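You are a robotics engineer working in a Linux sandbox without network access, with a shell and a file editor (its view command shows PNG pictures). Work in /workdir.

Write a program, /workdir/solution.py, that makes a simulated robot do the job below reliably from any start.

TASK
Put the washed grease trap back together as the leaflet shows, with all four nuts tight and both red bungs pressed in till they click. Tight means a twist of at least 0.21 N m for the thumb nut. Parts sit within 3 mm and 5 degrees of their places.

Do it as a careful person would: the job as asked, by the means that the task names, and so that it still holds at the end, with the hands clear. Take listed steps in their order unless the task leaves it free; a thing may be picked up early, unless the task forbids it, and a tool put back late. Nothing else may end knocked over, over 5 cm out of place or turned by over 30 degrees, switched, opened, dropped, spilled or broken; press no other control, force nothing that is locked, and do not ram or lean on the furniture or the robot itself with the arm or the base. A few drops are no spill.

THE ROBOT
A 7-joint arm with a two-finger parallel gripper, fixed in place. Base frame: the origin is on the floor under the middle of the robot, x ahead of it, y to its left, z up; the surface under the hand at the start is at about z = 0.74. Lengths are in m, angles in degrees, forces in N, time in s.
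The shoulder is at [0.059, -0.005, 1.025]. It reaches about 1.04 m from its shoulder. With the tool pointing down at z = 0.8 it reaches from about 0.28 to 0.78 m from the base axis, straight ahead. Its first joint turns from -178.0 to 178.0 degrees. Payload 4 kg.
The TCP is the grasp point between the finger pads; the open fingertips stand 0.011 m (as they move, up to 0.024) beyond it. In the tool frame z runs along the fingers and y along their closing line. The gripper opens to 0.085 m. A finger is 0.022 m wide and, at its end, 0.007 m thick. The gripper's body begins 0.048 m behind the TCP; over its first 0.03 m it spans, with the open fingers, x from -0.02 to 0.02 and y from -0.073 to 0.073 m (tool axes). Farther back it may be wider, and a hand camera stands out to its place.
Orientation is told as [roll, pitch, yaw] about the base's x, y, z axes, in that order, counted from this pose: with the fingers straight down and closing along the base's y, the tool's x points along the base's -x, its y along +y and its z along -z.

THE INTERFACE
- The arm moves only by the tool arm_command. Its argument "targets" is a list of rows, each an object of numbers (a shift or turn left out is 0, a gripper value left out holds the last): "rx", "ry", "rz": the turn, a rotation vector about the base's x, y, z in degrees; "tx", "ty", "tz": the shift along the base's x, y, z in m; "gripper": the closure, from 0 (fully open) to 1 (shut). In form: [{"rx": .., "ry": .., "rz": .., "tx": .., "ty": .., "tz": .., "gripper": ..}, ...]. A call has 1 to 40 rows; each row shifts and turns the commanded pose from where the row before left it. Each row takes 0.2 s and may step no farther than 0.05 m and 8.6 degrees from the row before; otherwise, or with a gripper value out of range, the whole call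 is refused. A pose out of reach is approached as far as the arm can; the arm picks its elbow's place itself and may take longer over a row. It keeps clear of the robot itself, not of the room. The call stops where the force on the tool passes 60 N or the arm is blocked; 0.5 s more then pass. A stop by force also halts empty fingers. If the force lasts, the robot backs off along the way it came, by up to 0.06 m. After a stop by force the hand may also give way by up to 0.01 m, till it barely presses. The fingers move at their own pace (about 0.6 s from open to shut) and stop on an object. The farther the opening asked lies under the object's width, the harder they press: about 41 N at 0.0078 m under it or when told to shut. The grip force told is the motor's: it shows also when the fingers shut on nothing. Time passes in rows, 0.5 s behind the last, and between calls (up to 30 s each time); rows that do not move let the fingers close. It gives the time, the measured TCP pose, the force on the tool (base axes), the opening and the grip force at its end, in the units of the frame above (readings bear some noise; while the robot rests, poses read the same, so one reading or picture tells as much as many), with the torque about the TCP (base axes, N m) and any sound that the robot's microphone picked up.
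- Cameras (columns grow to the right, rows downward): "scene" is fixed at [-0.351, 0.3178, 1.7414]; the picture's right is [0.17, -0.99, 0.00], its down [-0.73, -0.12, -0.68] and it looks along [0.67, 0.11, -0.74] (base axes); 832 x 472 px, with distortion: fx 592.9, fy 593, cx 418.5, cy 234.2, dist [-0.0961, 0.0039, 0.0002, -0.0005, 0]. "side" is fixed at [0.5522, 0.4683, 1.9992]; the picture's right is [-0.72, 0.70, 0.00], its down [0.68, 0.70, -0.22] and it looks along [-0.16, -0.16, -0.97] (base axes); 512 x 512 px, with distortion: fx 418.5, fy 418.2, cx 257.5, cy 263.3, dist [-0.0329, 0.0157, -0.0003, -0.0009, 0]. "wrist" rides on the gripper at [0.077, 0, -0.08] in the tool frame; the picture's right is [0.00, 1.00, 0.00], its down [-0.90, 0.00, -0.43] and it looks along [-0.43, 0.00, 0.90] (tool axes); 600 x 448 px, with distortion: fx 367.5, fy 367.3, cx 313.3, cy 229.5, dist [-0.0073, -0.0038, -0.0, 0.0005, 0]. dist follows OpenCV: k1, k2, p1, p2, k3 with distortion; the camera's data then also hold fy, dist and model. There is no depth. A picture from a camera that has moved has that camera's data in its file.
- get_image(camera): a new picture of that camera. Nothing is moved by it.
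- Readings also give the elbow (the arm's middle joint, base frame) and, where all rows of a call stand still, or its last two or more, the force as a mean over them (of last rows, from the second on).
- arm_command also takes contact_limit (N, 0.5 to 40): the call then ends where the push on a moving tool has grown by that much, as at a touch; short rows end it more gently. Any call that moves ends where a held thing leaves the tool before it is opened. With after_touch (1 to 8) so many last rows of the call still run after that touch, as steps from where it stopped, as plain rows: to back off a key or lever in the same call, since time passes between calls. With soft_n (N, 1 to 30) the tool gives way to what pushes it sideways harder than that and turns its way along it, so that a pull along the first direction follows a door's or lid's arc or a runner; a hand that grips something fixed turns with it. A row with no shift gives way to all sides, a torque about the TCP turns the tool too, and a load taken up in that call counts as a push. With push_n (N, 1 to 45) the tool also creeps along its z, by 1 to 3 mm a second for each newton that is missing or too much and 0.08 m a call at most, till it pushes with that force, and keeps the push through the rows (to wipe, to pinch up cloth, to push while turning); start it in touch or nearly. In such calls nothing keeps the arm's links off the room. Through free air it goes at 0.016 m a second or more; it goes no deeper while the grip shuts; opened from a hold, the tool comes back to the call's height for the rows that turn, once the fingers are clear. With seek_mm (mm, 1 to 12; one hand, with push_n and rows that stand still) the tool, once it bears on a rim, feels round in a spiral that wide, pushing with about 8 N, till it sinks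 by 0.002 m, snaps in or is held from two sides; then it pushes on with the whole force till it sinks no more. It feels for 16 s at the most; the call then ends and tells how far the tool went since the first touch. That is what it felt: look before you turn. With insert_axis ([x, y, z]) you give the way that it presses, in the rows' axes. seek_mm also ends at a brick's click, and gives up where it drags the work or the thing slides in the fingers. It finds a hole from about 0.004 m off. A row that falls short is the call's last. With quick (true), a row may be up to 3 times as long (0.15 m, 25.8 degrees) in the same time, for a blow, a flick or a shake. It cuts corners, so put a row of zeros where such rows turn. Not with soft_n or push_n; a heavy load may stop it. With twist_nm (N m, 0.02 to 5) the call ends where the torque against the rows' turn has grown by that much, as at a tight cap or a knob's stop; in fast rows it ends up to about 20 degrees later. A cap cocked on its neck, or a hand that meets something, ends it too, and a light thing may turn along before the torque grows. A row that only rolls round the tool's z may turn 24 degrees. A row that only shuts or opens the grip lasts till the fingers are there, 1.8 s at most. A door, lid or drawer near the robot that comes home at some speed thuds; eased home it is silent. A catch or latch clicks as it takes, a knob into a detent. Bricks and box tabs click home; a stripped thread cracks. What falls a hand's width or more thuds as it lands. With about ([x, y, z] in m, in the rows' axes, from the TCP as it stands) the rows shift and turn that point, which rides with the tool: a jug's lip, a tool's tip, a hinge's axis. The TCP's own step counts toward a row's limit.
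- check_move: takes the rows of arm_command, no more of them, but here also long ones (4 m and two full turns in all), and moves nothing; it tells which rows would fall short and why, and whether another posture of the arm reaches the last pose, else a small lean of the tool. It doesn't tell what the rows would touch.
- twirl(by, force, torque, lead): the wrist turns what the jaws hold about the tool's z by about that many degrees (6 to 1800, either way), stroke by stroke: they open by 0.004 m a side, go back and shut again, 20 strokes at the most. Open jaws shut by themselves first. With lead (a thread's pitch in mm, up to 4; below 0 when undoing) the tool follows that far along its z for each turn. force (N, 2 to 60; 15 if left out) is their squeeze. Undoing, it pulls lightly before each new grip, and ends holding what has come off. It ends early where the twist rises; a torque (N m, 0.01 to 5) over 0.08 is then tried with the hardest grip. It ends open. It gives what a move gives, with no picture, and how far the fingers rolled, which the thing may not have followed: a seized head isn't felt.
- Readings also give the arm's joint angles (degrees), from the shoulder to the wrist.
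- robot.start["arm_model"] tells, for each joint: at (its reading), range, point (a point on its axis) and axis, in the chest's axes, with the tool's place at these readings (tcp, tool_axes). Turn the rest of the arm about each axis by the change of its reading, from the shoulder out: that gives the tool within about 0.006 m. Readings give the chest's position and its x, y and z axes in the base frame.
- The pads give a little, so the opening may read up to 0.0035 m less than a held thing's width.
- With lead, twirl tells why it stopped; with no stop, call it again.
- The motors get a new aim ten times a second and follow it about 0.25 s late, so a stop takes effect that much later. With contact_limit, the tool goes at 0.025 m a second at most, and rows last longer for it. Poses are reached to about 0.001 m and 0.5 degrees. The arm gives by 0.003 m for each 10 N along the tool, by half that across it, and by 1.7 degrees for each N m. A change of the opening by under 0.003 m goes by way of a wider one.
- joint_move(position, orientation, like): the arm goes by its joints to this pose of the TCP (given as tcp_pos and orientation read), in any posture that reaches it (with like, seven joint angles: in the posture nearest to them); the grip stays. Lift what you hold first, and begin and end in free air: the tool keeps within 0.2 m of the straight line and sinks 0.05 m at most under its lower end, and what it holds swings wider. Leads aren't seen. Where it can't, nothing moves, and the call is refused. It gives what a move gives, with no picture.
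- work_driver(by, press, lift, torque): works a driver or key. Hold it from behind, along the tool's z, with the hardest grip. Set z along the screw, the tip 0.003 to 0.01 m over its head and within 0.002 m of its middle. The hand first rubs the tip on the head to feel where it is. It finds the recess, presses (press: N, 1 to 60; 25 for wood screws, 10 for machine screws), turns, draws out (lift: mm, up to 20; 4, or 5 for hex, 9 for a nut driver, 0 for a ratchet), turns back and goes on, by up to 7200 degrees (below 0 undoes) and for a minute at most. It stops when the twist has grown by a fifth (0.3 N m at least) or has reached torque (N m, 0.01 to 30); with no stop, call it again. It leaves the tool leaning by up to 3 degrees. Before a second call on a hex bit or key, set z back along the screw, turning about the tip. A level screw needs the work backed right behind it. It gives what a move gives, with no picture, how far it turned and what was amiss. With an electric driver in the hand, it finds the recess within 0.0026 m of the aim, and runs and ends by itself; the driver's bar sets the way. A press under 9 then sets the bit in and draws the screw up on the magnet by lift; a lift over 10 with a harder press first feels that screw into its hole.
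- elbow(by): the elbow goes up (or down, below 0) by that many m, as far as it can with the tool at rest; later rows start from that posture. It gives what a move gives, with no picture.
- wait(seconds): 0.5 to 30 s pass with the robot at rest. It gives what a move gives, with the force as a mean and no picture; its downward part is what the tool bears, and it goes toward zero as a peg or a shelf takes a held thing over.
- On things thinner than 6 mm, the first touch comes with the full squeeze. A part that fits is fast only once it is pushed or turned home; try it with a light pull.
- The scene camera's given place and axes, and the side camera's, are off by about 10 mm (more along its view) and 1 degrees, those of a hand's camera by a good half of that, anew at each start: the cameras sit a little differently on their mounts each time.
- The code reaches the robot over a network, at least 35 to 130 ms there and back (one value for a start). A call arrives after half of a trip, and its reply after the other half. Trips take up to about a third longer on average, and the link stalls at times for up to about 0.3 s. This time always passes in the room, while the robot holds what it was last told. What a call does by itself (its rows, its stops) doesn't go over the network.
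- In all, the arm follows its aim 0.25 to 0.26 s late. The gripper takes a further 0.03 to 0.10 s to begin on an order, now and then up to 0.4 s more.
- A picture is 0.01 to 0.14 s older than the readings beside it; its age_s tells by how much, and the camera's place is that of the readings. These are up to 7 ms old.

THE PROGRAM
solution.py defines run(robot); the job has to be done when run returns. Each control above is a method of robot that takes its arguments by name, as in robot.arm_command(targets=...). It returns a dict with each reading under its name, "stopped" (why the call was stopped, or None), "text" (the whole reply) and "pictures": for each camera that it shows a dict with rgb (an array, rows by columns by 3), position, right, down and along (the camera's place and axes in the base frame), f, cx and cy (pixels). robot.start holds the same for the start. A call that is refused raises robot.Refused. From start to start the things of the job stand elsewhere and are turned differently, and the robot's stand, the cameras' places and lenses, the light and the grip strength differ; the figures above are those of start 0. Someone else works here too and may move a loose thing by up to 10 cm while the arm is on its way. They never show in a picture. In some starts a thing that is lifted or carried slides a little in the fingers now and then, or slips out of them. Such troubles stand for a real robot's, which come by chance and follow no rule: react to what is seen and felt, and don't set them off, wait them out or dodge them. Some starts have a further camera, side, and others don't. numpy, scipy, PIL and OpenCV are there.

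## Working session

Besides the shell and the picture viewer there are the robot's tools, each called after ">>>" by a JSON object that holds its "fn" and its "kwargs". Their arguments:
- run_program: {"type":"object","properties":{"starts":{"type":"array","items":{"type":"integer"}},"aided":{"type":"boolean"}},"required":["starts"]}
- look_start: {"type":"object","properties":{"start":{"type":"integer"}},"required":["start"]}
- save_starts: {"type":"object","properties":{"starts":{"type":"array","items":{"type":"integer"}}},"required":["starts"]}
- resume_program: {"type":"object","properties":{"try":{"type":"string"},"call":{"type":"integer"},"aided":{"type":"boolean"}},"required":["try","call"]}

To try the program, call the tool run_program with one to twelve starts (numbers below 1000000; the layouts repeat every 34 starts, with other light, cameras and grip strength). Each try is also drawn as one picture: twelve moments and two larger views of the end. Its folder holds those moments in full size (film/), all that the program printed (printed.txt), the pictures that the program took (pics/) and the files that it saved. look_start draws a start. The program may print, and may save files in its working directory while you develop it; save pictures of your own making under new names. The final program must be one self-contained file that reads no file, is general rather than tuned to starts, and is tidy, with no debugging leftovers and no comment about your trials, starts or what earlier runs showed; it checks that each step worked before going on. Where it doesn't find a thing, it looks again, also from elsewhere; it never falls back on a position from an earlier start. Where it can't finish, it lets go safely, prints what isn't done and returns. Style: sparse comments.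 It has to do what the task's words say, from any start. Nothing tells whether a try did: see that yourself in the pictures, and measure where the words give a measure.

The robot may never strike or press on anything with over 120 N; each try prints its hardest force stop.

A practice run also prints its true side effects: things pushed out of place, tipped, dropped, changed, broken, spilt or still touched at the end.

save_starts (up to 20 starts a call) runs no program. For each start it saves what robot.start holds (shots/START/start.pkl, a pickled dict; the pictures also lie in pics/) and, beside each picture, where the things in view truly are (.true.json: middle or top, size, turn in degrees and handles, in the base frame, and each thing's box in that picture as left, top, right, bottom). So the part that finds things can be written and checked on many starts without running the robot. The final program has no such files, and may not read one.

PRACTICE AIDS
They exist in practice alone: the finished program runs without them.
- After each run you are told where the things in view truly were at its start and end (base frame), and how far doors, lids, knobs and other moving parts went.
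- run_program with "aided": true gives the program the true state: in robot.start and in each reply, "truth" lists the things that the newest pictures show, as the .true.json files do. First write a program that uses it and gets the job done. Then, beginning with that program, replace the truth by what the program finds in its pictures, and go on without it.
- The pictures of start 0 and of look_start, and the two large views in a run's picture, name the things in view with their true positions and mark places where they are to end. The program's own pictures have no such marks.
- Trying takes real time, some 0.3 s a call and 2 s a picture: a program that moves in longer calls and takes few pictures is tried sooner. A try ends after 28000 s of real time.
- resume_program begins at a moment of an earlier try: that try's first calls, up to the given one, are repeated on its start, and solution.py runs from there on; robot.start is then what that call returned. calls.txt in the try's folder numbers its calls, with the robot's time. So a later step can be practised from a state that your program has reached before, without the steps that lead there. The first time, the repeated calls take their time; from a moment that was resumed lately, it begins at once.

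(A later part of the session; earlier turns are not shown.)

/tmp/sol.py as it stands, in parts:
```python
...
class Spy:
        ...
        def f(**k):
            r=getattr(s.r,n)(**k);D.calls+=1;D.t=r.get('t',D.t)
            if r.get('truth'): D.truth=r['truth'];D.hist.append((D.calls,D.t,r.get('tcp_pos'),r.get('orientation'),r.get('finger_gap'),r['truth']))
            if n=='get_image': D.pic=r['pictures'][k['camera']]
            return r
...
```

>>> {"fn": "run_program", "kwargs": {"starts": [147,148,149,150,151,152,153,154,155,156,157,158], "aided": false}}

```text
start 147: the program ran to its end; ended at 1642 s after 784 calls; force stops 0; side effects: none; picture: runs/046_start147/film.png
truly, at the start (base frame, m): grease trap tank middle [0.301, -0.435, 0.808], turned -135.0 degrees; strainer basket middle [0.016, -0.56, 0.794], turned -45.0 degrees; slotted black baffle middle [0.11, -0.65, 0.795], turned -45.0 degrees; blue weir baffle middle [0.077, -0.617, 0.795], turned -45.0 degrees; orange outlet baffle middle [0.144, -0.684, 0.795], turned -45.0 degrees; enzyme cartridge middle [-0.094, -0.726, 0.784], turned -28.0 degrees; white standpipe middle [0.282, -0.632, 0.773], turned -124.0 degrees; grey trap bell middle [-0.078, -0.541, 0.777], turned -40.0 degrees; grease trap lid middle [0.656, -0.162, 0.777], turned 134.0 degrees; nylon collar middle [0.153, -0.268, 0.748], turned -35.0 degrees; nylon collar middle [0.069, -0.403, 0.748], turned -51.0 degrees; nylon collar middle [0.235, -0.132, 0.744], turned 5.0 degrees; nylon collar middle [0.129, -0.235, 0.744], turned -163.0 degrees; thumb nut middle [0.212, -0.25, 0.751], turned 145.0 degrees; thumb nut middle [0.233, -0.313, 0.751], turned -91.0 degrees; thumb nut middle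 [0.35, -0.551, 0.747], turned 137.0 degrees
truly, at the end (base frame, m): grease trap tank middle [0.301, -0.435, 0.808], turned -135.0 degrees; strainer basket middle [0.364, -0.371, 0.797], turned 45.0 degrees; slotted black baffle middle [0.333, -0.402, 0.798], turned 45.0 degrees; blue weir baffle middle [0.298, -0.437, 0.798], turned 45.0 degrees; orange outlet baffle middle [0.265, -0.47, 0.798], turned 45.0 degrees; enzyme cartridge middle [0.315, -0.42, 0.791], turned -8.0 degrees; white standpipe middle [0.238, -0.498, 0.78], turned 177.0 degrees; grey trap bell middle [0.238, -0.497, 0.812], turned -90.0 degrees; grease trap lid middle [0.301, -0.434, 0.878], turned 45.0 degrees; nylon collar middle [0.239, -0.574, 0.864], turned -34.0 degrees; nylon collar middle [0.363, -0.295, 0.864], turned 8.0 degrees; nylon collar middle [0.161, -0.497, 0.864], turned 6.0 degrees; nylon collar middle [0.441, -0.372, 0.864], turned -162.0 degrees; thumb nut middle [0.363, -0.295, 0.876], turned 87.0 degrees; thumb nut middle [0.161, -0.497, 0.876], turned 6.0 degrees; thumb nut middle [0.239, -0.575, 0.876], turned 30.0 degrees
The grease trap is back together.

start 148: the program ran to its end; ended at 2111 s after 1192 calls; force stops 0; side effects: none; picture: runs/046_start148/film.png
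truly, at the start (base frame, m): grease trap tank middle [0.412, 0.579, 0.808], turned -47.0 degrees; strainer basket middle [0.525, 0.263, 0.794], turned 45.0 degrees; slotted black baffle middle [0.615, 0.357, 0.795], turned 45.0 degrees; blue weir baffle middle [0.581, 0.324, 0.795], turned 45.0 degrees; orange outlet baffle middle [0.649, 0.391, 0.795], turned 45.0 degrees; enzyme cartridge middle [0.503, 0.135, 0.788], turned -177.0 degrees; white standpipe middle [0.749, 0.444, 0.773], turned 41.0 degrees; grey trap bell middle [0.649, 0.053, 0.773], turned 56.0 degrees; grease trap lid middle [0.079, 0.851, 0.777], turned -38.0 degrees; nylon collar middle [0.251, 0.325, 0.744], turned -61.0 degrees; nylon collar middle [0.2, 0.564, 0.748], turned 36.0 degrees; nylon collar middle [0.359, 0.31, 0.748], turned -38.0 degrees; nylon collar middle [0.317, 0.414, 0.748], turned 63.0 degrees; thumb nut middle [0.219, 0.365, 0.747], turned -71.0 degrees; thumb nut middle [0.212, 0.508, 0.751], turned 71.0 degrees; thumb nut middle [0.372, 0.369, 0.751], turned -88.0 degrees
truly, at the end (base frame, m): grease trap tank middle [0.412, 0.578, 0.808], turned -47.0 degrees; strainer basket middle [0.354, 0.645, 0.797], turned 133.0 degrees; slotted black baffle middle [0.381, 0.611, 0.798], turned 133.0 degrees; blue weir baffle middle [0.415, 0.575, 0.798], turned 133.0 degrees; orange outlet baffle middle [0.446, 0.541, 0.798], turned 133.0 degrees; enzyme cartridge middle [0.398, 0.594, 0.791], turned -159.0 degrees; white standpipe middle [0.474, 0.512, 0.78], turned -32.0 degrees; grey trap bell middle [0.473, 0.512, 0.812], turned 104.0 degrees; grease trap lid middle [0.414, 0.578, 0.878], turned -47.0 degrees; nylon collar middle [0.274, 0.646, 0.864], turned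 -63.0 degrees; nylon collar middle [0.55, 0.51, 0.864], turned 145.0 degrees; nylon collar middle [0.469, 0.436, 0.864], turned -60.0 degrees; nylon collar middle [0.355, 0.721, 0.864], turned 109.0 degrees; thumb nut middle [0.55, 0.51, 0.876], turned -172.0 degrees; thumb nut middle [0.275, 0.646, 0.876], turned -71.0 degrees; thumb nut middle [0.356, 0.72, 0.876], turned -140.0 degrees
The grease trap is back together.

start 149: the program ran to its end; ended at 1780 s after 853 calls; force stops 0; side effects: none; picture: runs/046_start149/film.png
truly, at the start (base frame, m): grease trap tank middle [0.507, 0.493, 0.808], turned 57.0 degrees; strainer basket middle [0.595, 0.121, 0.794], turned 45.0 degrees; slotted black baffle middle [0.685, 0.216, 0.795], turned 45.0 degrees; blue weir baffle middle [0.652, 0.182, 0.795], turned 45.0 degrees; orange outlet baffle middle [0.719, 0.25, 0.795], turned 45.0 degrees; enzyme cartridge middle [0.653, 0.362, 0.784], turned -73.0 degrees; white standpipe middle [0.57, 0.024, 0.777], turned -65.0 degrees; grey trap bell middle [0.854, 0.078, 0.773], turned -39.0 degrees; grease trap lid middle [0.31, 0.654, 0.777], turned -129.0 degrees; nylon collar middle [0.393, 0.286, 0.748], turned -85.0 degrees; nylon collar middle [0.361, 0.254, 0.748], turned 30.0 degrees; nylon collar middle [0.328, 0.305, 0.748], turned -96.0 degrees; nylon collar middle [0.397, 0.226, 0.748], turned 16.0 degrees; thumb nut middle [0.383, 0.126, 0.747], turned 150.0 degrees; thumb nut middle [0.33, 0.358, 0.751], turned 134.0 degrees; thumb nut middle [0.287, 0.393, 0.751], turned 3.0 degrees
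truly, at the end (base frame, m): grease trap tank middle [0.507, 0.494, 0.808], turned 57.0 degrees; strainer basket middle [0.459, 0.418, 0.797], turned 57.0 degrees; slotted black baffle middle [0.482, 0.455, 0.798], turned 57.0 degrees; blue weir baffle middle [0.51, 0.497, 0.798], turned 57.0 degrees; orange outlet baffle middle [0.534, 0.536, 0.798], turned 57.0 degrees; enzyme cartridge middle [0.495, 0.476, 0.791], turned -71.0 degrees; white standpipe middle [0.556, 0.569, 0.78], turned -44.0 degrees; grey trap bell middle [0.556, 0.57, 0.812], turned -7.0 degrees; grease trap lid middle [0.507, 0.494, 0.878], turned -123.0 degrees; nylon collar middle [0.538, 0.643, 0.864], turned -173.0 degrees; nylon collar middle [0.631, 0.584, 0.864], turned 152.0 degrees; nylon collar middle [0.383, 0.405, 0.864], turned -113.0 degrees; nylon collar middle [0.475, 0.344, 0.864], turned 38.0 degrees; thumb nut middle [0.475, 0.344, 0.876], turned 43.0 degrees; thumb nut middle [0.631, 0.584, 0.876], turned 26.0 degrees; thumb nut middle [0.539, 0.644, 0.876], turned -87.0 degrees
The grease trap is back together.

start 150: the program ran to its end; ended at 1716 s after 685 calls; force stops 0; side effects: none; picture: runs/046_start150/film.png
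truly, at the start (base frame, m): grease trap tank middle [0.484, 0.443, 0.808], turned -48.0 degrees; strainer basket middle [0.621, 0.153, 0.794], turned 47.0 degrees; slotted black baffle middle [0.708, 0.25, 0.795], turned 47.0 degrees; blue weir baffle middle [0.676, 0.216, 0.795], turned 47.0 degrees; orange outlet baffle middle [0.741, 0.285, 0.795], turned 47.0 degrees; enzyme cartridge middle [0.787, 0.016, 0.784], turned 54.0 degrees; white standpipe middle [0.58, 0.0, 0.773], turned -26.0 degrees; grey trap bell middle [0.646, 0.034, 0.777], turned -43.0 degrees; grease trap lid middle [0.16, 0.72, 0.776], turned -95.0 degrees; nylon collar middle [0.325, 0.191, 0.744], turned 155.0 degrees; nylon collar middle [0.257, 0.441, 0.748], turned -150.0 degrees; nylon collar middle [0.202, 0.331, 0.744], turned -41.0 degrees; nylon collar middle [0.235, 0.28, 0.744], turned 132.0 degrees; thumb nut middle [0.361, 0.162, 0.747], turned 145.0 degrees; thumb nut middle [0.401, 0.332, 0.751], turned 47.0 degrees; thumb nut middle [0.302, 0.41, 0.751], turned -132.0 degrees
truly, at the end (base frame, m): grease trap tank middle [0.484, 0.443, 0.808], turned -47.0 degrees; strainer basket middle [0.423, 0.51, 0.797], turned 133.0 degrees; slotted black baffle middle [0.452, 0.476, 0.798], turned 133.0 degrees; blue weir baffle middle [0.487, 0.44, 0.798], turned 133.0 degrees; orange outlet baffle middle [0.518, 0.406, 0.798], turned 133.0 degrees; enzyme cartridge middle [0.469, 0.459, 0.791], turned 81.0 degrees; white standpipe middle [0.544, 0.377, 0.78], turned -79.0 degrees; grey trap bell middle [0.544, 0.378, 0.812], turned -126.0 degrees; grease trap lid middle [0.483, 0.444, 0.878], turned -47.0 degrees; nylon collar middle [0.54, 0.301, 0.864], turned -177.0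 degrees; nylon collar middle [0.621, 0.375, 0.864], turned 137.0 degrees; nylon collar middle [0.346, 0.51, 0.864], turned -43.0 degrees; nylon collar middle [0.427, 0.585, 0.864], turned 130.0 degrees; thumb nut middle [0.346, 0.511, 0.876], turned 73.0 degrees; thumb nut middle [0.427, 0.585, 0.876], turned -178.0 degrees; thumb nut middle [0.621, 0.375, 0.876], turned 49.0 degrees
The grease trap is back together.

start 151: the program ran to its end; ended at 1616 s after 715 calls; force stops 0; side effects: none; picture: runs/046_start151/film.png
truly, at the start (base frame, m): grease trap tank middle [0.364, 0.442, 0.808], turned -45.0 degrees; strainer basket middle [0.509, 0.113, 0.794], turned 154.0 degrees; slotted black baffle middle [0.619, 0.243, 0.795], turned 59.0 degrees; blue weir baffle middle [0.594, 0.202, 0.795], turned 59.0 degrees; orange outlet baffle middle [0.643, 0.284, 0.795], turned 59.0 degrees; enzyme cartridge middle [0.466, 0.558, 0.784], turned -65.0 degrees; white standpipe middle [0.617, 0.149, 0.777], turned -134.0 degrees; grey trap bell middle [0.589, 0.053, 0.777], turned 113.0 degrees; grease trap lid middle [0.075, 0.756, 0.777], turned -43.0 degrees; nylon collar middle [0.041, 0.466, 0.744], turned -8.0 degrees; nylon collar middle [0.298, 0.194, 0.748], turned 7.0 degrees; nylon collar middle [0.363, 0.242, 0.748], turned -109.0 degrees; nylon collar middle [0.379, 0.062, 0.744], turned -105.0 degrees; thumb nut middle [0.157, 0.365, 0.751], turned -164.0 degrees; thumb nut middle [0.265, 0.335, 0.751], turned -45.0 degrees; thumb nut middle [0.212, 0.378, 0.751], turned 48.0 degrees
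truly, at the end (base frame, m): grease trap tank middle [0.364, 0.442, 0.808], turned -45.0 degrees; strainer basket middle [0.3, 0.506, 0.797], turned 135.0 degrees; slotted black baffle middle [0.332, 0.475, 0.798], turned 135.0 degrees; blue weir baffle middle [0.367, 0.438, 0.798], turned 135.0 degrees; orange outlet baffle middle [0.4, 0.406, 0.798], turned 135.0 degrees; enzyme cartridge middle [0.349, 0.456, 0.791], turned -65.0 degrees; white standpipe middle [0.427, 0.378, 0.78], turned -54.0 degrees; grey trap bell middle [0.427, 0.378, 0.812], turned 64.0 degrees; grease trap lid middle [0.363, 0.442, 0.878], turned -45.0 degrees; nylon collar middle [0.224, 0.505, 0.864], turned -9.0 degrees; nylon collar middle [0.504, 0.38, 0.864], turned 8.0 degrees; nylon collar middle [0.426, 0.301, 0.864], turned -108.0 degrees; nylon collar middle [0.302, 0.581, 0.864], turned -85.0 degrees; thumb nut middle [0.224, 0.504, 0.876], turned 97.0 degrees; thumb nut middle [0.302, 0.582, 0.876], turned 134.0 degrees; thumb nut middle [0.504, 0.379, 0.876], turned -131.0 degrees
The grease trap is back together.

start 152: the program ran to its end; ended at 1407 s after 699 calls; force stops 0; side effects: none; picture: runs/046_start152/film.png
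truly, at the start (base frame, m): grease trap tank middle [0.676, 0.033, 0.808], turned -89.0 degrees; strainer basket middle [0.557, -0.235, 0.794], turned 0.0 degrees; slotted black baffle middle [0.687, -0.232, 0.795], turned 0.0 degrees; blue weir baffle middle [0.64, -0.232, 0.795], turned 0.0 degrees; orange outlet baffle middle [0.735, -0.232, 0.795], turned 0.0 degrees; enzyme cartridge middle [0.417, -0.339, 0.784], turned 79.0 degrees; white standpipe middle [0.807, -0.099, 0.773], turned 122.0 degrees; grey trap bell middle [0.487, -0.335, 0.777], turned -90.0 degrees; grease trap lid middle [0.688, 0.419, 0.777], turned -147.0 degrees; nylon collar middle [0.421, 0.118, 0.744], turned -43.0 degrees; nylon collar middle [0.415, -0.079, 0.744], turned -144.0 degrees; nylon collar middle [0.422, -0.023, 0.744], turned 80.0 degrees; nylon collar middle [0.406, 0.173, 0.744], turned 169.0 degrees; thumb nut middle [0.483, 0.13, 0.751], turned -123.0 degrees; thumb nut middle [0.413, 0.034, 0.747], turned 125.0 degrees; thumb nut middle [0.477, 0.02, 0.751], turned -116.0 degrees
truly, at the end (base frame, m): grease trap tank middle [0.676, 0.033, 0.808], turned -89.0 degrees; strainer basket middle [0.675, 0.123, 0.797], turned 91.0 degrees; slotted black baffle middle [0.675, 0.079, 0.798], turned 91.0 degrees; blue weir baffle middle [0.675, 0.029, 0.798], turned 91.0 degrees; orange outlet baffle middle [0.676, -0.017, 0.798], turned 91.0 degrees; enzyme cartridge middle [0.675, 0.054, 0.791], turned 90.0 degrees; white standpipe middle [0.678, -0.057, 0.78], turned 53.0 degrees; grey trap bell middle [0.678, -0.056, 0.812], turned -159.0 degrees; grease trap lid middle [0.676, 0.033, 0.878], turned -89.0 degrees; nylon collar middle [0.625, -0.111, 0.864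], turned -42.0 degrees; nylon collar middle [0.728, 0.178, 0.864], turned -142.0 degrees; nylon collar middle [0.734, -0.108, 0.864], turned 80.0 degrees; nylon collar middle [0.618, 0.176, 0.864], turned 170.0 degrees; thumb nut middle [0.618, 0.175, 0.876], turned 105.0 degrees; thumb nut middle [0.728, 0.178, 0.876], turned 36.0 degrees; thumb nut middle [0.734, -0.108, 0.876], turned 98.0 degrees
The grease trap is back together.

start 153: the program ran to its end; ended at 1422 s after 719 calls; force stops 0; side effects: none; picture: runs/046_start153/film.png
truly, at the start (base frame, m): grease trap tank middle [0.462, 0.466, 0.808], turned -50.0 degrees; strainer basket middle [0.627, 0.135, 0.794], turned 45.0 degrees; slotted black baffle middle [0.65, 0.251, 0.795], turned 45.0 degrees; blue weir baffle middle [0.617, 0.218, 0.795], turned 45.0 degrees; orange outlet baffle middle [0.684, 0.285, 0.795], turned 45.0 degrees; enzyme cartridge middle [0.796, 0.375, 0.784], turned -76.0 degrees; white standpipe middle [0.642, -0.069, 0.773], turned -113.0 degrees; grey trap bell middle [0.754, 0.05, 0.773], turned -98.0 degrees; grease trap lid middle [0.197, 0.749, 0.777], turned -92.0 degrees; nylon collar middle [0.259, 0.257, 0.744], turned -165.0 degrees; nylon collar middle [0.211, 0.297, 0.744], turned -65.0 degrees; nylon collar middle [0.27, 0.344, 0.748], turned -35.0 degrees; nylon collar middle [0.32, 0.264, 0.748], turned -137.0 degrees; thumb nut middle [0.34, 0.172, 0.747], turned -27.0 degrees; thumb nut middle [0.364, 0.345, 0.751], turned 48.0 degrees; thumb nut middle [0.177, 0.332, 0.747], turned -80.0 degrees
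truly, at the end (base frame, m): grease trap tank middle [0.461, 0.466, 0.808], turned -49.0 degrees; strainer basket middle [0.404, 0.535, 0.797], turned 131.0 degrees; slotted black baffle middle [0.432, 0.501, 0.798], turned 131.0 degrees; blue weir baffle middle [0.465, 0.464, 0.798], turned 131.0 degrees; orange outlet baffle middle [0.495, 0.428, 0.798], turned 130.0 degrees; enzyme cartridge middle [0.448, 0.482, 0.791], turned -70.0 degrees; white standpipe middle [0.519, 0.397, 0.78], turned -157.0 degrees; grey trap bell middle [0.52, 0.398, 0.812], turned -122.0 degrees; grease trap lid middle [0.462, 0.466, 0.878], turned -50.0 degrees; nylon collar middle [0.41, 0.611, 0.864], turned 81.0 degrees; nylon collar middle [0.513, 0.322, 0.864], turned -90.0 degrees; nylon collar middle [0.326, 0.539, 0.864], turned -28.0 degrees; nylon collar middle [0.596, 0.393, 0.864], turned -142.0 degrees; thumb nut middle [0.41, 0.61, 0.876], turned -126.0 degrees; thumb nut middle [0.512, 0.321, 0.876], turned -145.0 degrees; thumb nut middle [0.327, 0.539, 0.876], turned 175.0 degrees
The grease trap is back together.

start 154: the program ran to its end; ended at 1832 s after 882 calls; force stops 0; side effects: none; picture: runs/046_start154/film.png
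truly, at the start (base frame, m): grease trap tank middle [0.503, 0.479, 0.808], turned 50.0 degrees; strainer basket middle [0.565, 0.147, 0.794], turned 117.0 degrees; slotted black baffle middle [0.705, 0.253, 0.795], turned 36.0 degrees; blue weir baffle middle [0.667, 0.225, 0.795], turned 36.0 degrees; orange outlet baffle middle [0.744, 0.281, 0.795], turned 36.0 degrees; enzyme cartridge middle [0.834, 0.18, 0.788], turned 154.0 degrees; white standpipe middle [0.694, -0.044, 0.773], turned -45.0 degrees; grey trap bell middle [0.697, 0.09, 0.777], turned -166.0 degrees; grease trap lid middle [0.258, 0.735, 0.777], turned 33.0 degrees; nylon collar middle [0.38, 0.577, 0.744], turned -154.0 degrees; nylon collar middle [0.355, 0.54, 0.744], turned 2.0 degrees; nylon collar middle [0.337, 0.166, 0.744], turned 125.0 degrees; nylon collar middle [0.383, 0.209, 0.748], turned -81.0 degrees; thumb nut middle [0.285, 0.517, 0.747], turned 176.0 degrees; thumb nut middle [0.337, 0.235, 0.751], turned -13.0 degrees; thumb nut middle [0.546, 0.337, 0.747], turned 141.0 degrees
truly, at the end (base frame, m): grease trap tank middle [0.503, 0.479, 0.808], turned 50.0 degrees; strainer basket middle [0.446, 0.411, 0.797], turned 50.0 degrees; slotted black baffle middle [0.474, 0.443, 0.798], turned 50.0 degrees; blue weir baffle middle [0.506, 0.481, 0.798], turned 50.0 degrees; orange outlet baffle middle [0.536, 0.517, 0.798], turned 50.0 degrees; enzyme cartridge middle [0.49, 0.462, 0.791], turned 149.0 degrees; white standpipe middle [0.56, 0.547, 0.78], turned 0.0 degrees; grey trap bell middle [0.56, 0.547, 0.812], turned -141.0 degrees; grease trap lid middle [0.503, 0.48, 0.878], turned 50.0 degrees; nylon collar middle [0.455, 0.334, 0.864], turned 179.0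 degrees; nylon collar middle [0.637, 0.553, 0.864], turned 17.0 degrees; nylon collar middle [0.552, 0.624, 0.864], turned -71.0 degrees; nylon collar middle [0.37, 0.404, 0.864], turned -77.0 degrees; thumb nut middle [0.454, 0.334, 0.876], turned 38.0 degrees; thumb nut middle [0.637, 0.553, 0.876], turned -61.0 degrees; thumb nut middle [0.553, 0.624, 0.876], turned -33.0 degrees
The grease trap is back together.

start 155: the program ran to its end; ended at 1336 s after 688 calls; force stops 0; side effects: none; picture: runs/046_start155/film.png
truly, at the start (base frame, m): grease trap tank middle [0.466, 0.483, 0.808], turned -51.0 degrees; strainer basket middle [0.523, 0.164, 0.794], turned -46.0 degrees; slotted black baffle middle [0.647, 0.243, 0.795], turned 48.0 degrees; blue weir baffle middle [0.615, 0.208, 0.795], turned 48.0 degrees; orange outlet baffle middle [0.68, 0.279, 0.795], turned 48.0 degrees; enzyme cartridge middle [0.798, 0.297, 0.784], turned -4.0 degrees; white standpipe middle [0.676, 0.412, 0.773], turned -35.0 degrees; grey trap bell middle [0.567, 0.017, 0.777], turned -152.0 degrees; grease trap lid middle [0.09, 0.705, 0.777], turned -64.0 degrees; nylon collar middle [0.197, 0.473, 0.748], turned -18.0 degrees; nylon collar middle [0.239, 0.293, 0.744], turned 125.0 degrees; nylon collar middle [0.288, 0.218, 0.744], turned 136.0 degrees; nylon collar middle [0.386, 0.298, 0.748], turned 107.0 degrees; thumb nut middle [0.252, 0.418, 0.751], turned -86.0 degrees; thumb nut middle [0.352, 0.341, 0.751], turned -39.0 degrees; thumb nut middle [0.264, 0.352, 0.751], turned 49.0 degrees
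truly, at the end (base frame, m): grease trap tank middle [0.466, 0.482, 0.808], turned -51.0 degrees; strainer basket middle [0.41, 0.552, 0.797], turned -51.0 degrees; slotted black baffle middle [0.437, 0.519, 0.798], turned 129.0 degrees; blue weir baffle middle [0.469, 0.48, 0.798], turned 129.0 degrees; orange outlet baffle middle [0.498, 0.444, 0.798], turned 129.0 degrees; enzyme cartridge middle [0.452, 0.499, 0.791], turned -1.0 degrees; white standpipe middle [0.522, 0.412, 0.78], turned -122.0 degrees; grey trap bell middle [0.522, 0.413, 0.812], turned 162.0 degrees; grease trap lid middle [0.466, 0.484, 0.878], turned -51.0 degrees; nylon collar middle [0.513, 0.337, 0.864], turned -84.0 degrees; nylon collar middle [0.599, 0.406, 0.864], turned 128.0 degrees; nylon collar middle [0.419, 0.629, 0.864], turned -80.0 degrees; nylon collar middle [0.334, 0.559, 0.864], turned 101.0 degrees; thumb nut middle [0.333, 0.559, 0.876], turned 169.0 degrees; thumb nut middle [0.513, 0.337, 0.876], turned -174.0 degrees; thumb nut middle [0.598, 0.405, 0.876], turned -76.0 degrees
The grease trap is back together.

start 156: the program ran to its end; ended at 1634 s after 749 calls; force stops 0; side effects: none; picture: runs/046_start156/film.png
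truly, at the start (base frame, m): grease trap tank middle [0.506, 0.3, 0.808], turned -45.0 degrees; strainer basket middle [0.596, -0.008, 0.794], turned 115.0 degrees; slotted black baffle middle [0.721, 0.109, 0.795], turned 45.0 degrees; blue weir baffle middle [0.687, 0.076, 0.795], turned 45.0 degrees; orange outlet baffle middle [0.755, 0.144, 0.795], turned 45.0 degrees; enzyme cartridge middle [0.877, -0.04, 0.784], turned 118.0 degrees; white standpipe middle [0.706, 0.265, 0.773], turned 39.0 degrees; grey trap bell middle [0.687, -0.087, 0.777], turned -47.0 degrees; grease trap lid middle [0.272, 0.687, 0.777], turned -36.0 degrees; nylon collar middle [0.337, 0.193, 0.748], turned 127.0 degrees; nylon collar middle [0.248, 0.329, 0.744], turned 0.0 degrees; nylon collar middle [0.424, 0.18, 0.748], turned -117.0 degrees; nylon collar middle [0.367, 0.09, 0.744], turned 120.0 degrees; thumb nut middle [0.359, 0.266, 0.751], turned 39.0 degrees; thumb nut middle [0.406, 0.136, 0.751], turned -101.0 degrees; thumb nut middle [0.41, 0.032, 0.747], turned 90.0 degrees
truly, at the end (base frame, m): grease trap tank middle [0.506, 0.3, 0.808], turned -45.0 degrees; strainer basket middle [0.442, 0.365, 0.797], turned 135.0 degrees; slotted black baffle middle [0.473, 0.332, 0.798], turned 135.0 degrees; blue weir baffle middle [0.509, 0.298, 0.798], turned 135.0 degrees; orange outlet baffle middle [0.541, 0.264, 0.798], turned 135.0 degrees; enzyme cartridge middle [0.49, 0.316, 0.791], turned 88.0 degrees; white standpipe middle [0.569, 0.238, 0.78], turned -51.0 degrees; grey trap bell middle [0.569, 0.238, 0.812], turned -77.0 degrees; grease trap lid middle [0.506, 0.301, 0.878], turned -45.0 degrees; nylon collar middle [0.444, 0.44, 0.864], turned 137.0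 degrees; nylon collar middle [0.366, 0.362, 0.864], turned -50.0 degrees; nylon collar middle [0.568, 0.161, 0.864], turned -33.0 degrees; nylon collar middle [0.646, 0.238, 0.864], turned 119.0 degrees; thumb nut middle [0.443, 0.44, 0.876], turned -166.0 degrees; thumb nut middle [0.366, 0.362, 0.876], turned -151.0 degrees; thumb nut middle [0.646, 0.238, 0.876], turned -35.0 degrees
The grease trap is back together.

start 157: the program ran to its end; ended at 1888 s after 788 calls; force stops 0; side effects: none; picture: runs/046_start157/film.png
truly, at the start (base frame, m): grease trap tank middle [0.505, 0.449, 0.808], turned -21.0 degrees; strainer basket middle [0.595, 0.121, 0.794], turned 45.0 degrees; slotted black baffle middle [0.685, 0.216, 0.795], turned 45.0 degrees; blue weir baffle middle [0.652, 0.182, 0.795], turned 45.0 degrees; orange outlet baffle middle [0.719, 0.25, 0.795], turned 45.0 degrees; enzyme cartridge middle [0.82, 0.038, 0.784], turned -21.0 degrees; white standpipe middle [0.743, 0.108, 0.777], turned 172.0 degrees; grey trap bell middle [0.547, 0.047, 0.777], turned 51.0 degrees; grease trap lid middle [0.187, 0.714, 0.777], turned -37.0 degrees; nylon collar middle [0.31, 0.281, 0.748], turned -178.0 degrees; nylon collar middle [0.199, 0.305, 0.744], turned 150.0 degrees; nylon collar middle [0.394, 0.31, 0.748], turned -37.0 degrees; nylon collar middle [0.347, 0.32, 0.748], turned 175.0 degrees; thumb nut middle [0.306, 0.219, 0.747], turned 67.0 degrees; thumb nut middle [0.25, 0.263, 0.747], turned 167.0 degrees; thumb nut middle [0.413, 0.258, 0.751], turned -45.0 degrees
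truly, at the end (base frame, m): grease trap tank middle [0.505, 0.449, 0.808], turned -21.0 degrees; strainer basket middle [0.423, 0.483, 0.797], turned 159.0 degrees; slotted black baffle middle [0.463, 0.465, 0.798], turned 159.0 degrees; blue weir baffle middle [0.51, 0.448, 0.798], turned 159.0 degrees; orange outlet baffle middle [0.552, 0.432, 0.798], turned 159.0 degrees; enzyme cartridge middle [0.485, 0.456, 0.791], turned -1.0 degrees; white standpipe middle [0.589, 0.416, 0.78], turned -163.0 degrees; grey trap bell middle [0.589, 0.417, 0.812], turned 25.0 degrees; grease trap lid middle [0.507, 0.449, 0.878], turned 159.0 degrees; nylon collar middle [0.353, 0.45, 0.864], turned -175.0 degrees; nylon collar middle [0.618, 0.346, 0.864], turned 143.0 degrees; nylon collar middle [0.659, 0.449, 0.864], turned -37.0 degrees; nylon collar middle [0.392, 0.552, 0.864], turned -170.0 degrees; thumb nut middle [0.619, 0.346, 0.876], turned -53.0 degrees; thumb nut middle [0.392, 0.552, 0.876], turned 70.0 degrees; thumb nut middle [0.352, 0.449, 0.876], turned -162.0 degrees
The grease trap is back together.

start 158: the program ran to its end; ended at 1723 s after 898 calls; force stops 0; side effects: none; picture: runs/046_start158/film.png
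truly, at the start (base frame, m): grease trap tank middle [0.479, 0.536, 0.808], turned -123.0 degrees; strainer basket middle [0.528, 0.154, 0.794], turned -74.0 degrees; slotted black baffle middle [0.65, 0.251, 0.795], turned 45.0 degrees; blue weir baffle middle [0.617, 0.218, 0.795], turned 45.0 degrees; orange outlet baffle middle [0.684, 0.285, 0.795], turned 45.0 degrees; enzyme cartridge middle [0.734, 0.045, 0.784], turned 152.0 degrees; white standpipe middle [0.621, 0.056, 0.777], turned -34.0 degrees; grey trap bell middle [0.621, -0.058, 0.773], turned 80.0 degrees; grease trap lid middle [0.124, 0.703, 0.776], turned 110.0 degrees; nylon collar middle [0.337, 0.32, 0.748], turned 61.0 degrees; nylon collar middle [0.413, 0.246, 0.748], turned 105.0 degrees; nylon collar middle [0.297, 0.284, 0.748], turned 103.0 degrees; nylon collar middle [0.449, 0.307, 0.744], turned 54.0 degrees; thumb nut middle [0.506, 0.297, 0.747], turned 152.0 degrees; thumb nut middle [0.517, 0.355, 0.747], turned 35.0 degrees; thumb nut middle [0.378, 0.293, 0.751], turned -45.0 degrees
truly, at the end (base frame, m): grease trap tank middle [0.479, 0.537, 0.808], turned -122.0 degrees; strainer basket middle [0.528, 0.61, 0.797], turned -122.0 degrees; slotted black baffle middle [0.503, 0.576, 0.798], turned 58.0 degrees; blue weir baffle middle [0.477, 0.533, 0.798], turned 58.0 degrees; orange outlet baffle middle [0.451, 0.495, 0.798], turned 58.0 degrees; enzyme cartridge middle [0.49, 0.555, 0.791], turned -168.0 degrees; white standpipe middle [0.43, 0.461, 0.78], turned 17.0 degrees; grey trap bell middle [0.431, 0.46, 0.812], turned 143.0 degrees; grease trap lid middle [0.479, 0.536, 0.878], turned 58.0 degrees; nylon collar middle [0.508, 0.687, 0.864], turned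 -37.0 degrees; nylon collar middle [0.601, 0.628, 0.864], turned -147.0 degrees; nylon collar middle [0.449, 0.386, 0.864], turned 106.0 degrees; nylon collar middle [0.356, 0.445, 0.864], turned 54.0 degrees; thumb nut middle [0.448, 0.386, 0.876], turned 106.0 degrees; thumb nut middle [0.509, 0.687, 0.876], turned -138.0 degrees; thumb nut middle [0.602, 0.628, 0.876], turned 50.0 degrees
The grease trap is back together.
```

```bash
cd /workdir && export OMP_NUM_THREADS=1 OPENBLAS_NUM_THREADS=1; cmp solution.py v/final_046.py && echo same; cat tools/picks.py tools/seq.py; python3 tools/picks.py 046; ls runs/046_start150/film; python3 - <<'E'
import cv2,numpy as np,glob
T=[]
for n in range(147,159):
    im=cv2.imread('/workdir/runs/046_start%d/film.png'%n)
    F=sorted(glob.glob('/workdir/runs/046_start%d/film/*.png'%n));print(n,[f.split('/')[-1] for f in F[-4:]])
E
```

```text
same
# lists grips in unaided runs (pictures with the camera low and unmoved) and makes a sheet of the extra ones
import sys,glob,json,cv2,numpy as np
for d in sorted(glob.glob(f'/workdir/runs/{sys.argv[1]}_start*')):
    F=sorted(glob.glob(d+'/pics/*_wrist.png'),key=lambda f:int(f.split('/')[-1].split('_')[0]))
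    N=[int(f.split('/')[-1].split('_')[0]) for f in F];P=np.array([json.load(open(f[:-3]+'json'))['position'] for f in F])
    step=np.linalg.norm(np.diff(P,axis=0),axis=1)
    g=[i+1 for i in range(2,len(step)) if step[i]<.005 and .02<step[i-1]<.04 and .02<step[i-2]<.04]
    print(d.split('start')[-1],len(g),' '.join('%d(+%d)'%(N[a],b-a) for a,b in zip(g,g[1:]+[len(F)+3])))
# usage: seq.py RUN start:a-b ... : sheet of wrist pictures
import sys,glob,cv2,numpy as np
C=[]
for a in sys.argv[2:]:
    s,r=a.split(':');lo,hi=map(int,r.split('-'))
    for f in sorted(glob.glob(f'/workdir/runs/{sys.argv[1]}_start{s}/pics/*_wrist.png'),key=lambda f:int(f.split('/')[-1].split('_')[0])):
        n=int(f.split('/')[-1].split('_')[0])
        if lo<=n<=hi:
            c=cv2.resize(cv2.imread(f),(200,150),interpolation=cv2.INTER_AREA);cv2.putText(c,f'{s}:{n}',(2,14),0,.5,(0,255,255),2);C.append(c)
    while len(C)%8: C.append(np.zeros_like(C[0]))
cv2.imwrite('/tmp/q.png',np.vstack([np.hstack(C[i:i+8]) for i in range(0,len(C),8)]))
147 18 59(+7) 128(+7) 169(+6) 196(+7) 222(+6) 249(+7) 274(+6) 297(+6) 320(+8) 348(+6) 370(+9) 405(+6) 427(+8) 518(+7) 607(+10) 709(+7) 785(+6) 817(+6)
148 21 41(+6) 71(+7) 114(+6) 142(+7) 167(+8) 200(+12) 237(+6) 259(+6) 279(+7) 307(+6) 330(+8) 362(+6) 385(+6) 408(+7) 500(+4) 692(+12) 938(+4) 994(+5) 1104(+7) 1189(+11) 1228(+6)
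149 19 44(+6) 76(+6) 101(+6) 129(+6) 156(+6) 183(+9) 216(+6) 233(+6) 252(+6) 272(+6) 291(+8) 317(+8) 343(+6) 364(+7) 453(+7) 607(+7) 696(+8) 851(+11) 890(+7)
150 18 41(+8) 74(+6) 100(+6) 126(+6) 150(+6) 172(+7) 215(+6) 236(+6) 256(+6) 274(+6) 292(+6) 311(+6) 330(+7) 416(+9) 520(+7) 606(+8) 689(+6) 717(+6)
151 19 42(+6) 71(+6) 96(+6) 121(+7) 147(+6) 175(+7) 201(+6) 223(+6) 245(+6) 265(+6) 284(+9) 320(+6) 343(+4) 379(+9) 453(+9) 546(+7) 635(+8) 719(+6) 753(+6)
152 19 43(+9) 79(+7) 116(+6) 142(+7) 168(+6) 191(+7) 236(+6) 256(+6) 280(+6) 301(+7) 323(+7) 348(+7) 371(+4) 421(+6) 469(+7) 547(+7) 628(+7) 706(+6) 734(+6)
153 20 43(+6) 69(+6) 98(+6) 126(+6) 152(+7) 185(+6) 209(+6) 232(+6) 251(+6) 275(+8) 301(+6) 321(+6) 345(+4) 381(+10) 451(+8) 539(+4) 580(+8) 634(+8) 714(+11) 755(+6)
154 19 42(+6) 68(+6) 98(+6) 129(+6) 156(+6) 179(+7) 212(+6) 232(+6) 253(+7) 275(+6) 296(+6) 316(+8) 343(+8) 436(+12) 617(+7) 711(+8) 733(+8) 891(+6) 920(+6)
155 19 41(+7) 74(+6) 100(+6) 131(+6) 152(+6) 178(+7) 202(+6) 222(+6) 240(+6) 263(+6) 286(+6) 309(+6) 328(+4) 369(+5) 420(+7) 501(+8) 613(+7) 690(+6) 722(+6)
156 19 52(+7) 86(+6) 114(+6) 142(+13) 197(+6) 219(+8) 244(+7) 288(+6) 308(+6) 327(+6) 345(+8) 371(+6) 389(+6) 413(+7) 491(+9) 576(+10) 679(+7) 754(+6) 784(+6)
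157 18 46(+6) 75(+6) 102(+6) 127(+6) 153(+7) 181(+7) 211(+6) 230(+6) 250(+8) 279(+6) 299(+12) 345(+8) 372(+8) 477(+7) 603(+7) 701(+7) 796(+6) 826(+6)
158 19 43(+6) 77(+7) 104(+6) 133(+6) 164(+6) 192(+12) 229(+6) 253(+11) 287(+6) 309(+6) 332(+6) 352(+8) 383(+7) 540(+8) 627(+10) 799(+4) 837(+6) 894(+6) 932(+6)
00_0s.png
01_40s.png
02_120s.png
03_174s.png
04_245s.png
05_386s.png
06_545s.png
07_866s.png
08_1023s.png
09_1229s.png
10_1533s.png
11_1716s.png
147 ['08_1001s.png', '09_1171s.png', '10_1450s.png', '11_1642s.png']
148 ['08_1245s.png', '09_1530s.png', '10_1791s.png', '11_2111s.png']
149 ['08_1008s.png', '09_1255s.png', '10_1467s.png', '11_1780s.png']
150 ['08_1023s.png', '09_1229s.png', '10_1533s.png', '11_1716s.png']
151 ['08_959s.png', '09_1129s.png', '10_1393s.png', '11_1616s.png']
152 ['08_864s.png', '09_1065s.png', '10_1251s.png', '11_1407s.png']
153 ['08_924s.png', '09_1081s.png', '10_1269s.png', '11_1422s.png']
154 ['08_1046s.png', '09_1305s.png', '10_1533s.png', '11_1832s.png']
155 ['08_829s.png', '09_973s.png', '10_1145s.png', '11_1336s.png']
156 ['08_966s.png', '09_1208s.png', '10_1424s.png', '11_1634s.png']
157 ['08_1111s.png', '09_1309s.png', '10_1619s.png', '11_1888s.png']
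158 ['08_1045s.png', '09_1227s.png', '10_1513s.png', '11_1723s.png']
```

```bash
cd /workdir && export OMP_NUM_THREADS=1; python3 - <<'E'
import cv2,numpy as np,glob
T=[]
for n in range(147,159):
    im=cv2.imread(sorted(glob.glob('/workdir/runs/046_start%d/film/*.png'%n))[-1]);f=im.astype(float)
    red=(f[...,2]>1.9*f[...,1])&(f[...,2]>1.9*f[...,0])&(f[...,2]>130);y,x=np.nonzero(red);cx,cy=int(np.median(x)),int(np.median(y))
    c=cv2.resize(cv2.getRectSubPix(im,(240,170),(cx,cy)),None,fx=2,fy=2,interpolation=cv2.INTER_CUBIC);cv2.putText(c,str(n),(8,36),0,1.2,(0,0,255),3);T.append(c)
cv2.imwrite('/tmp/ends.png',np.vstack([np.hstack(T[i:i+4]) for i in range(0,12,4)]))
E
python3 tools/seq.py 046 148:279-310 148:330-365 149:291-320 149:317-346 154:711-736 156:345-374 156:244-290 153:275-304
```

```text
(no output)
```

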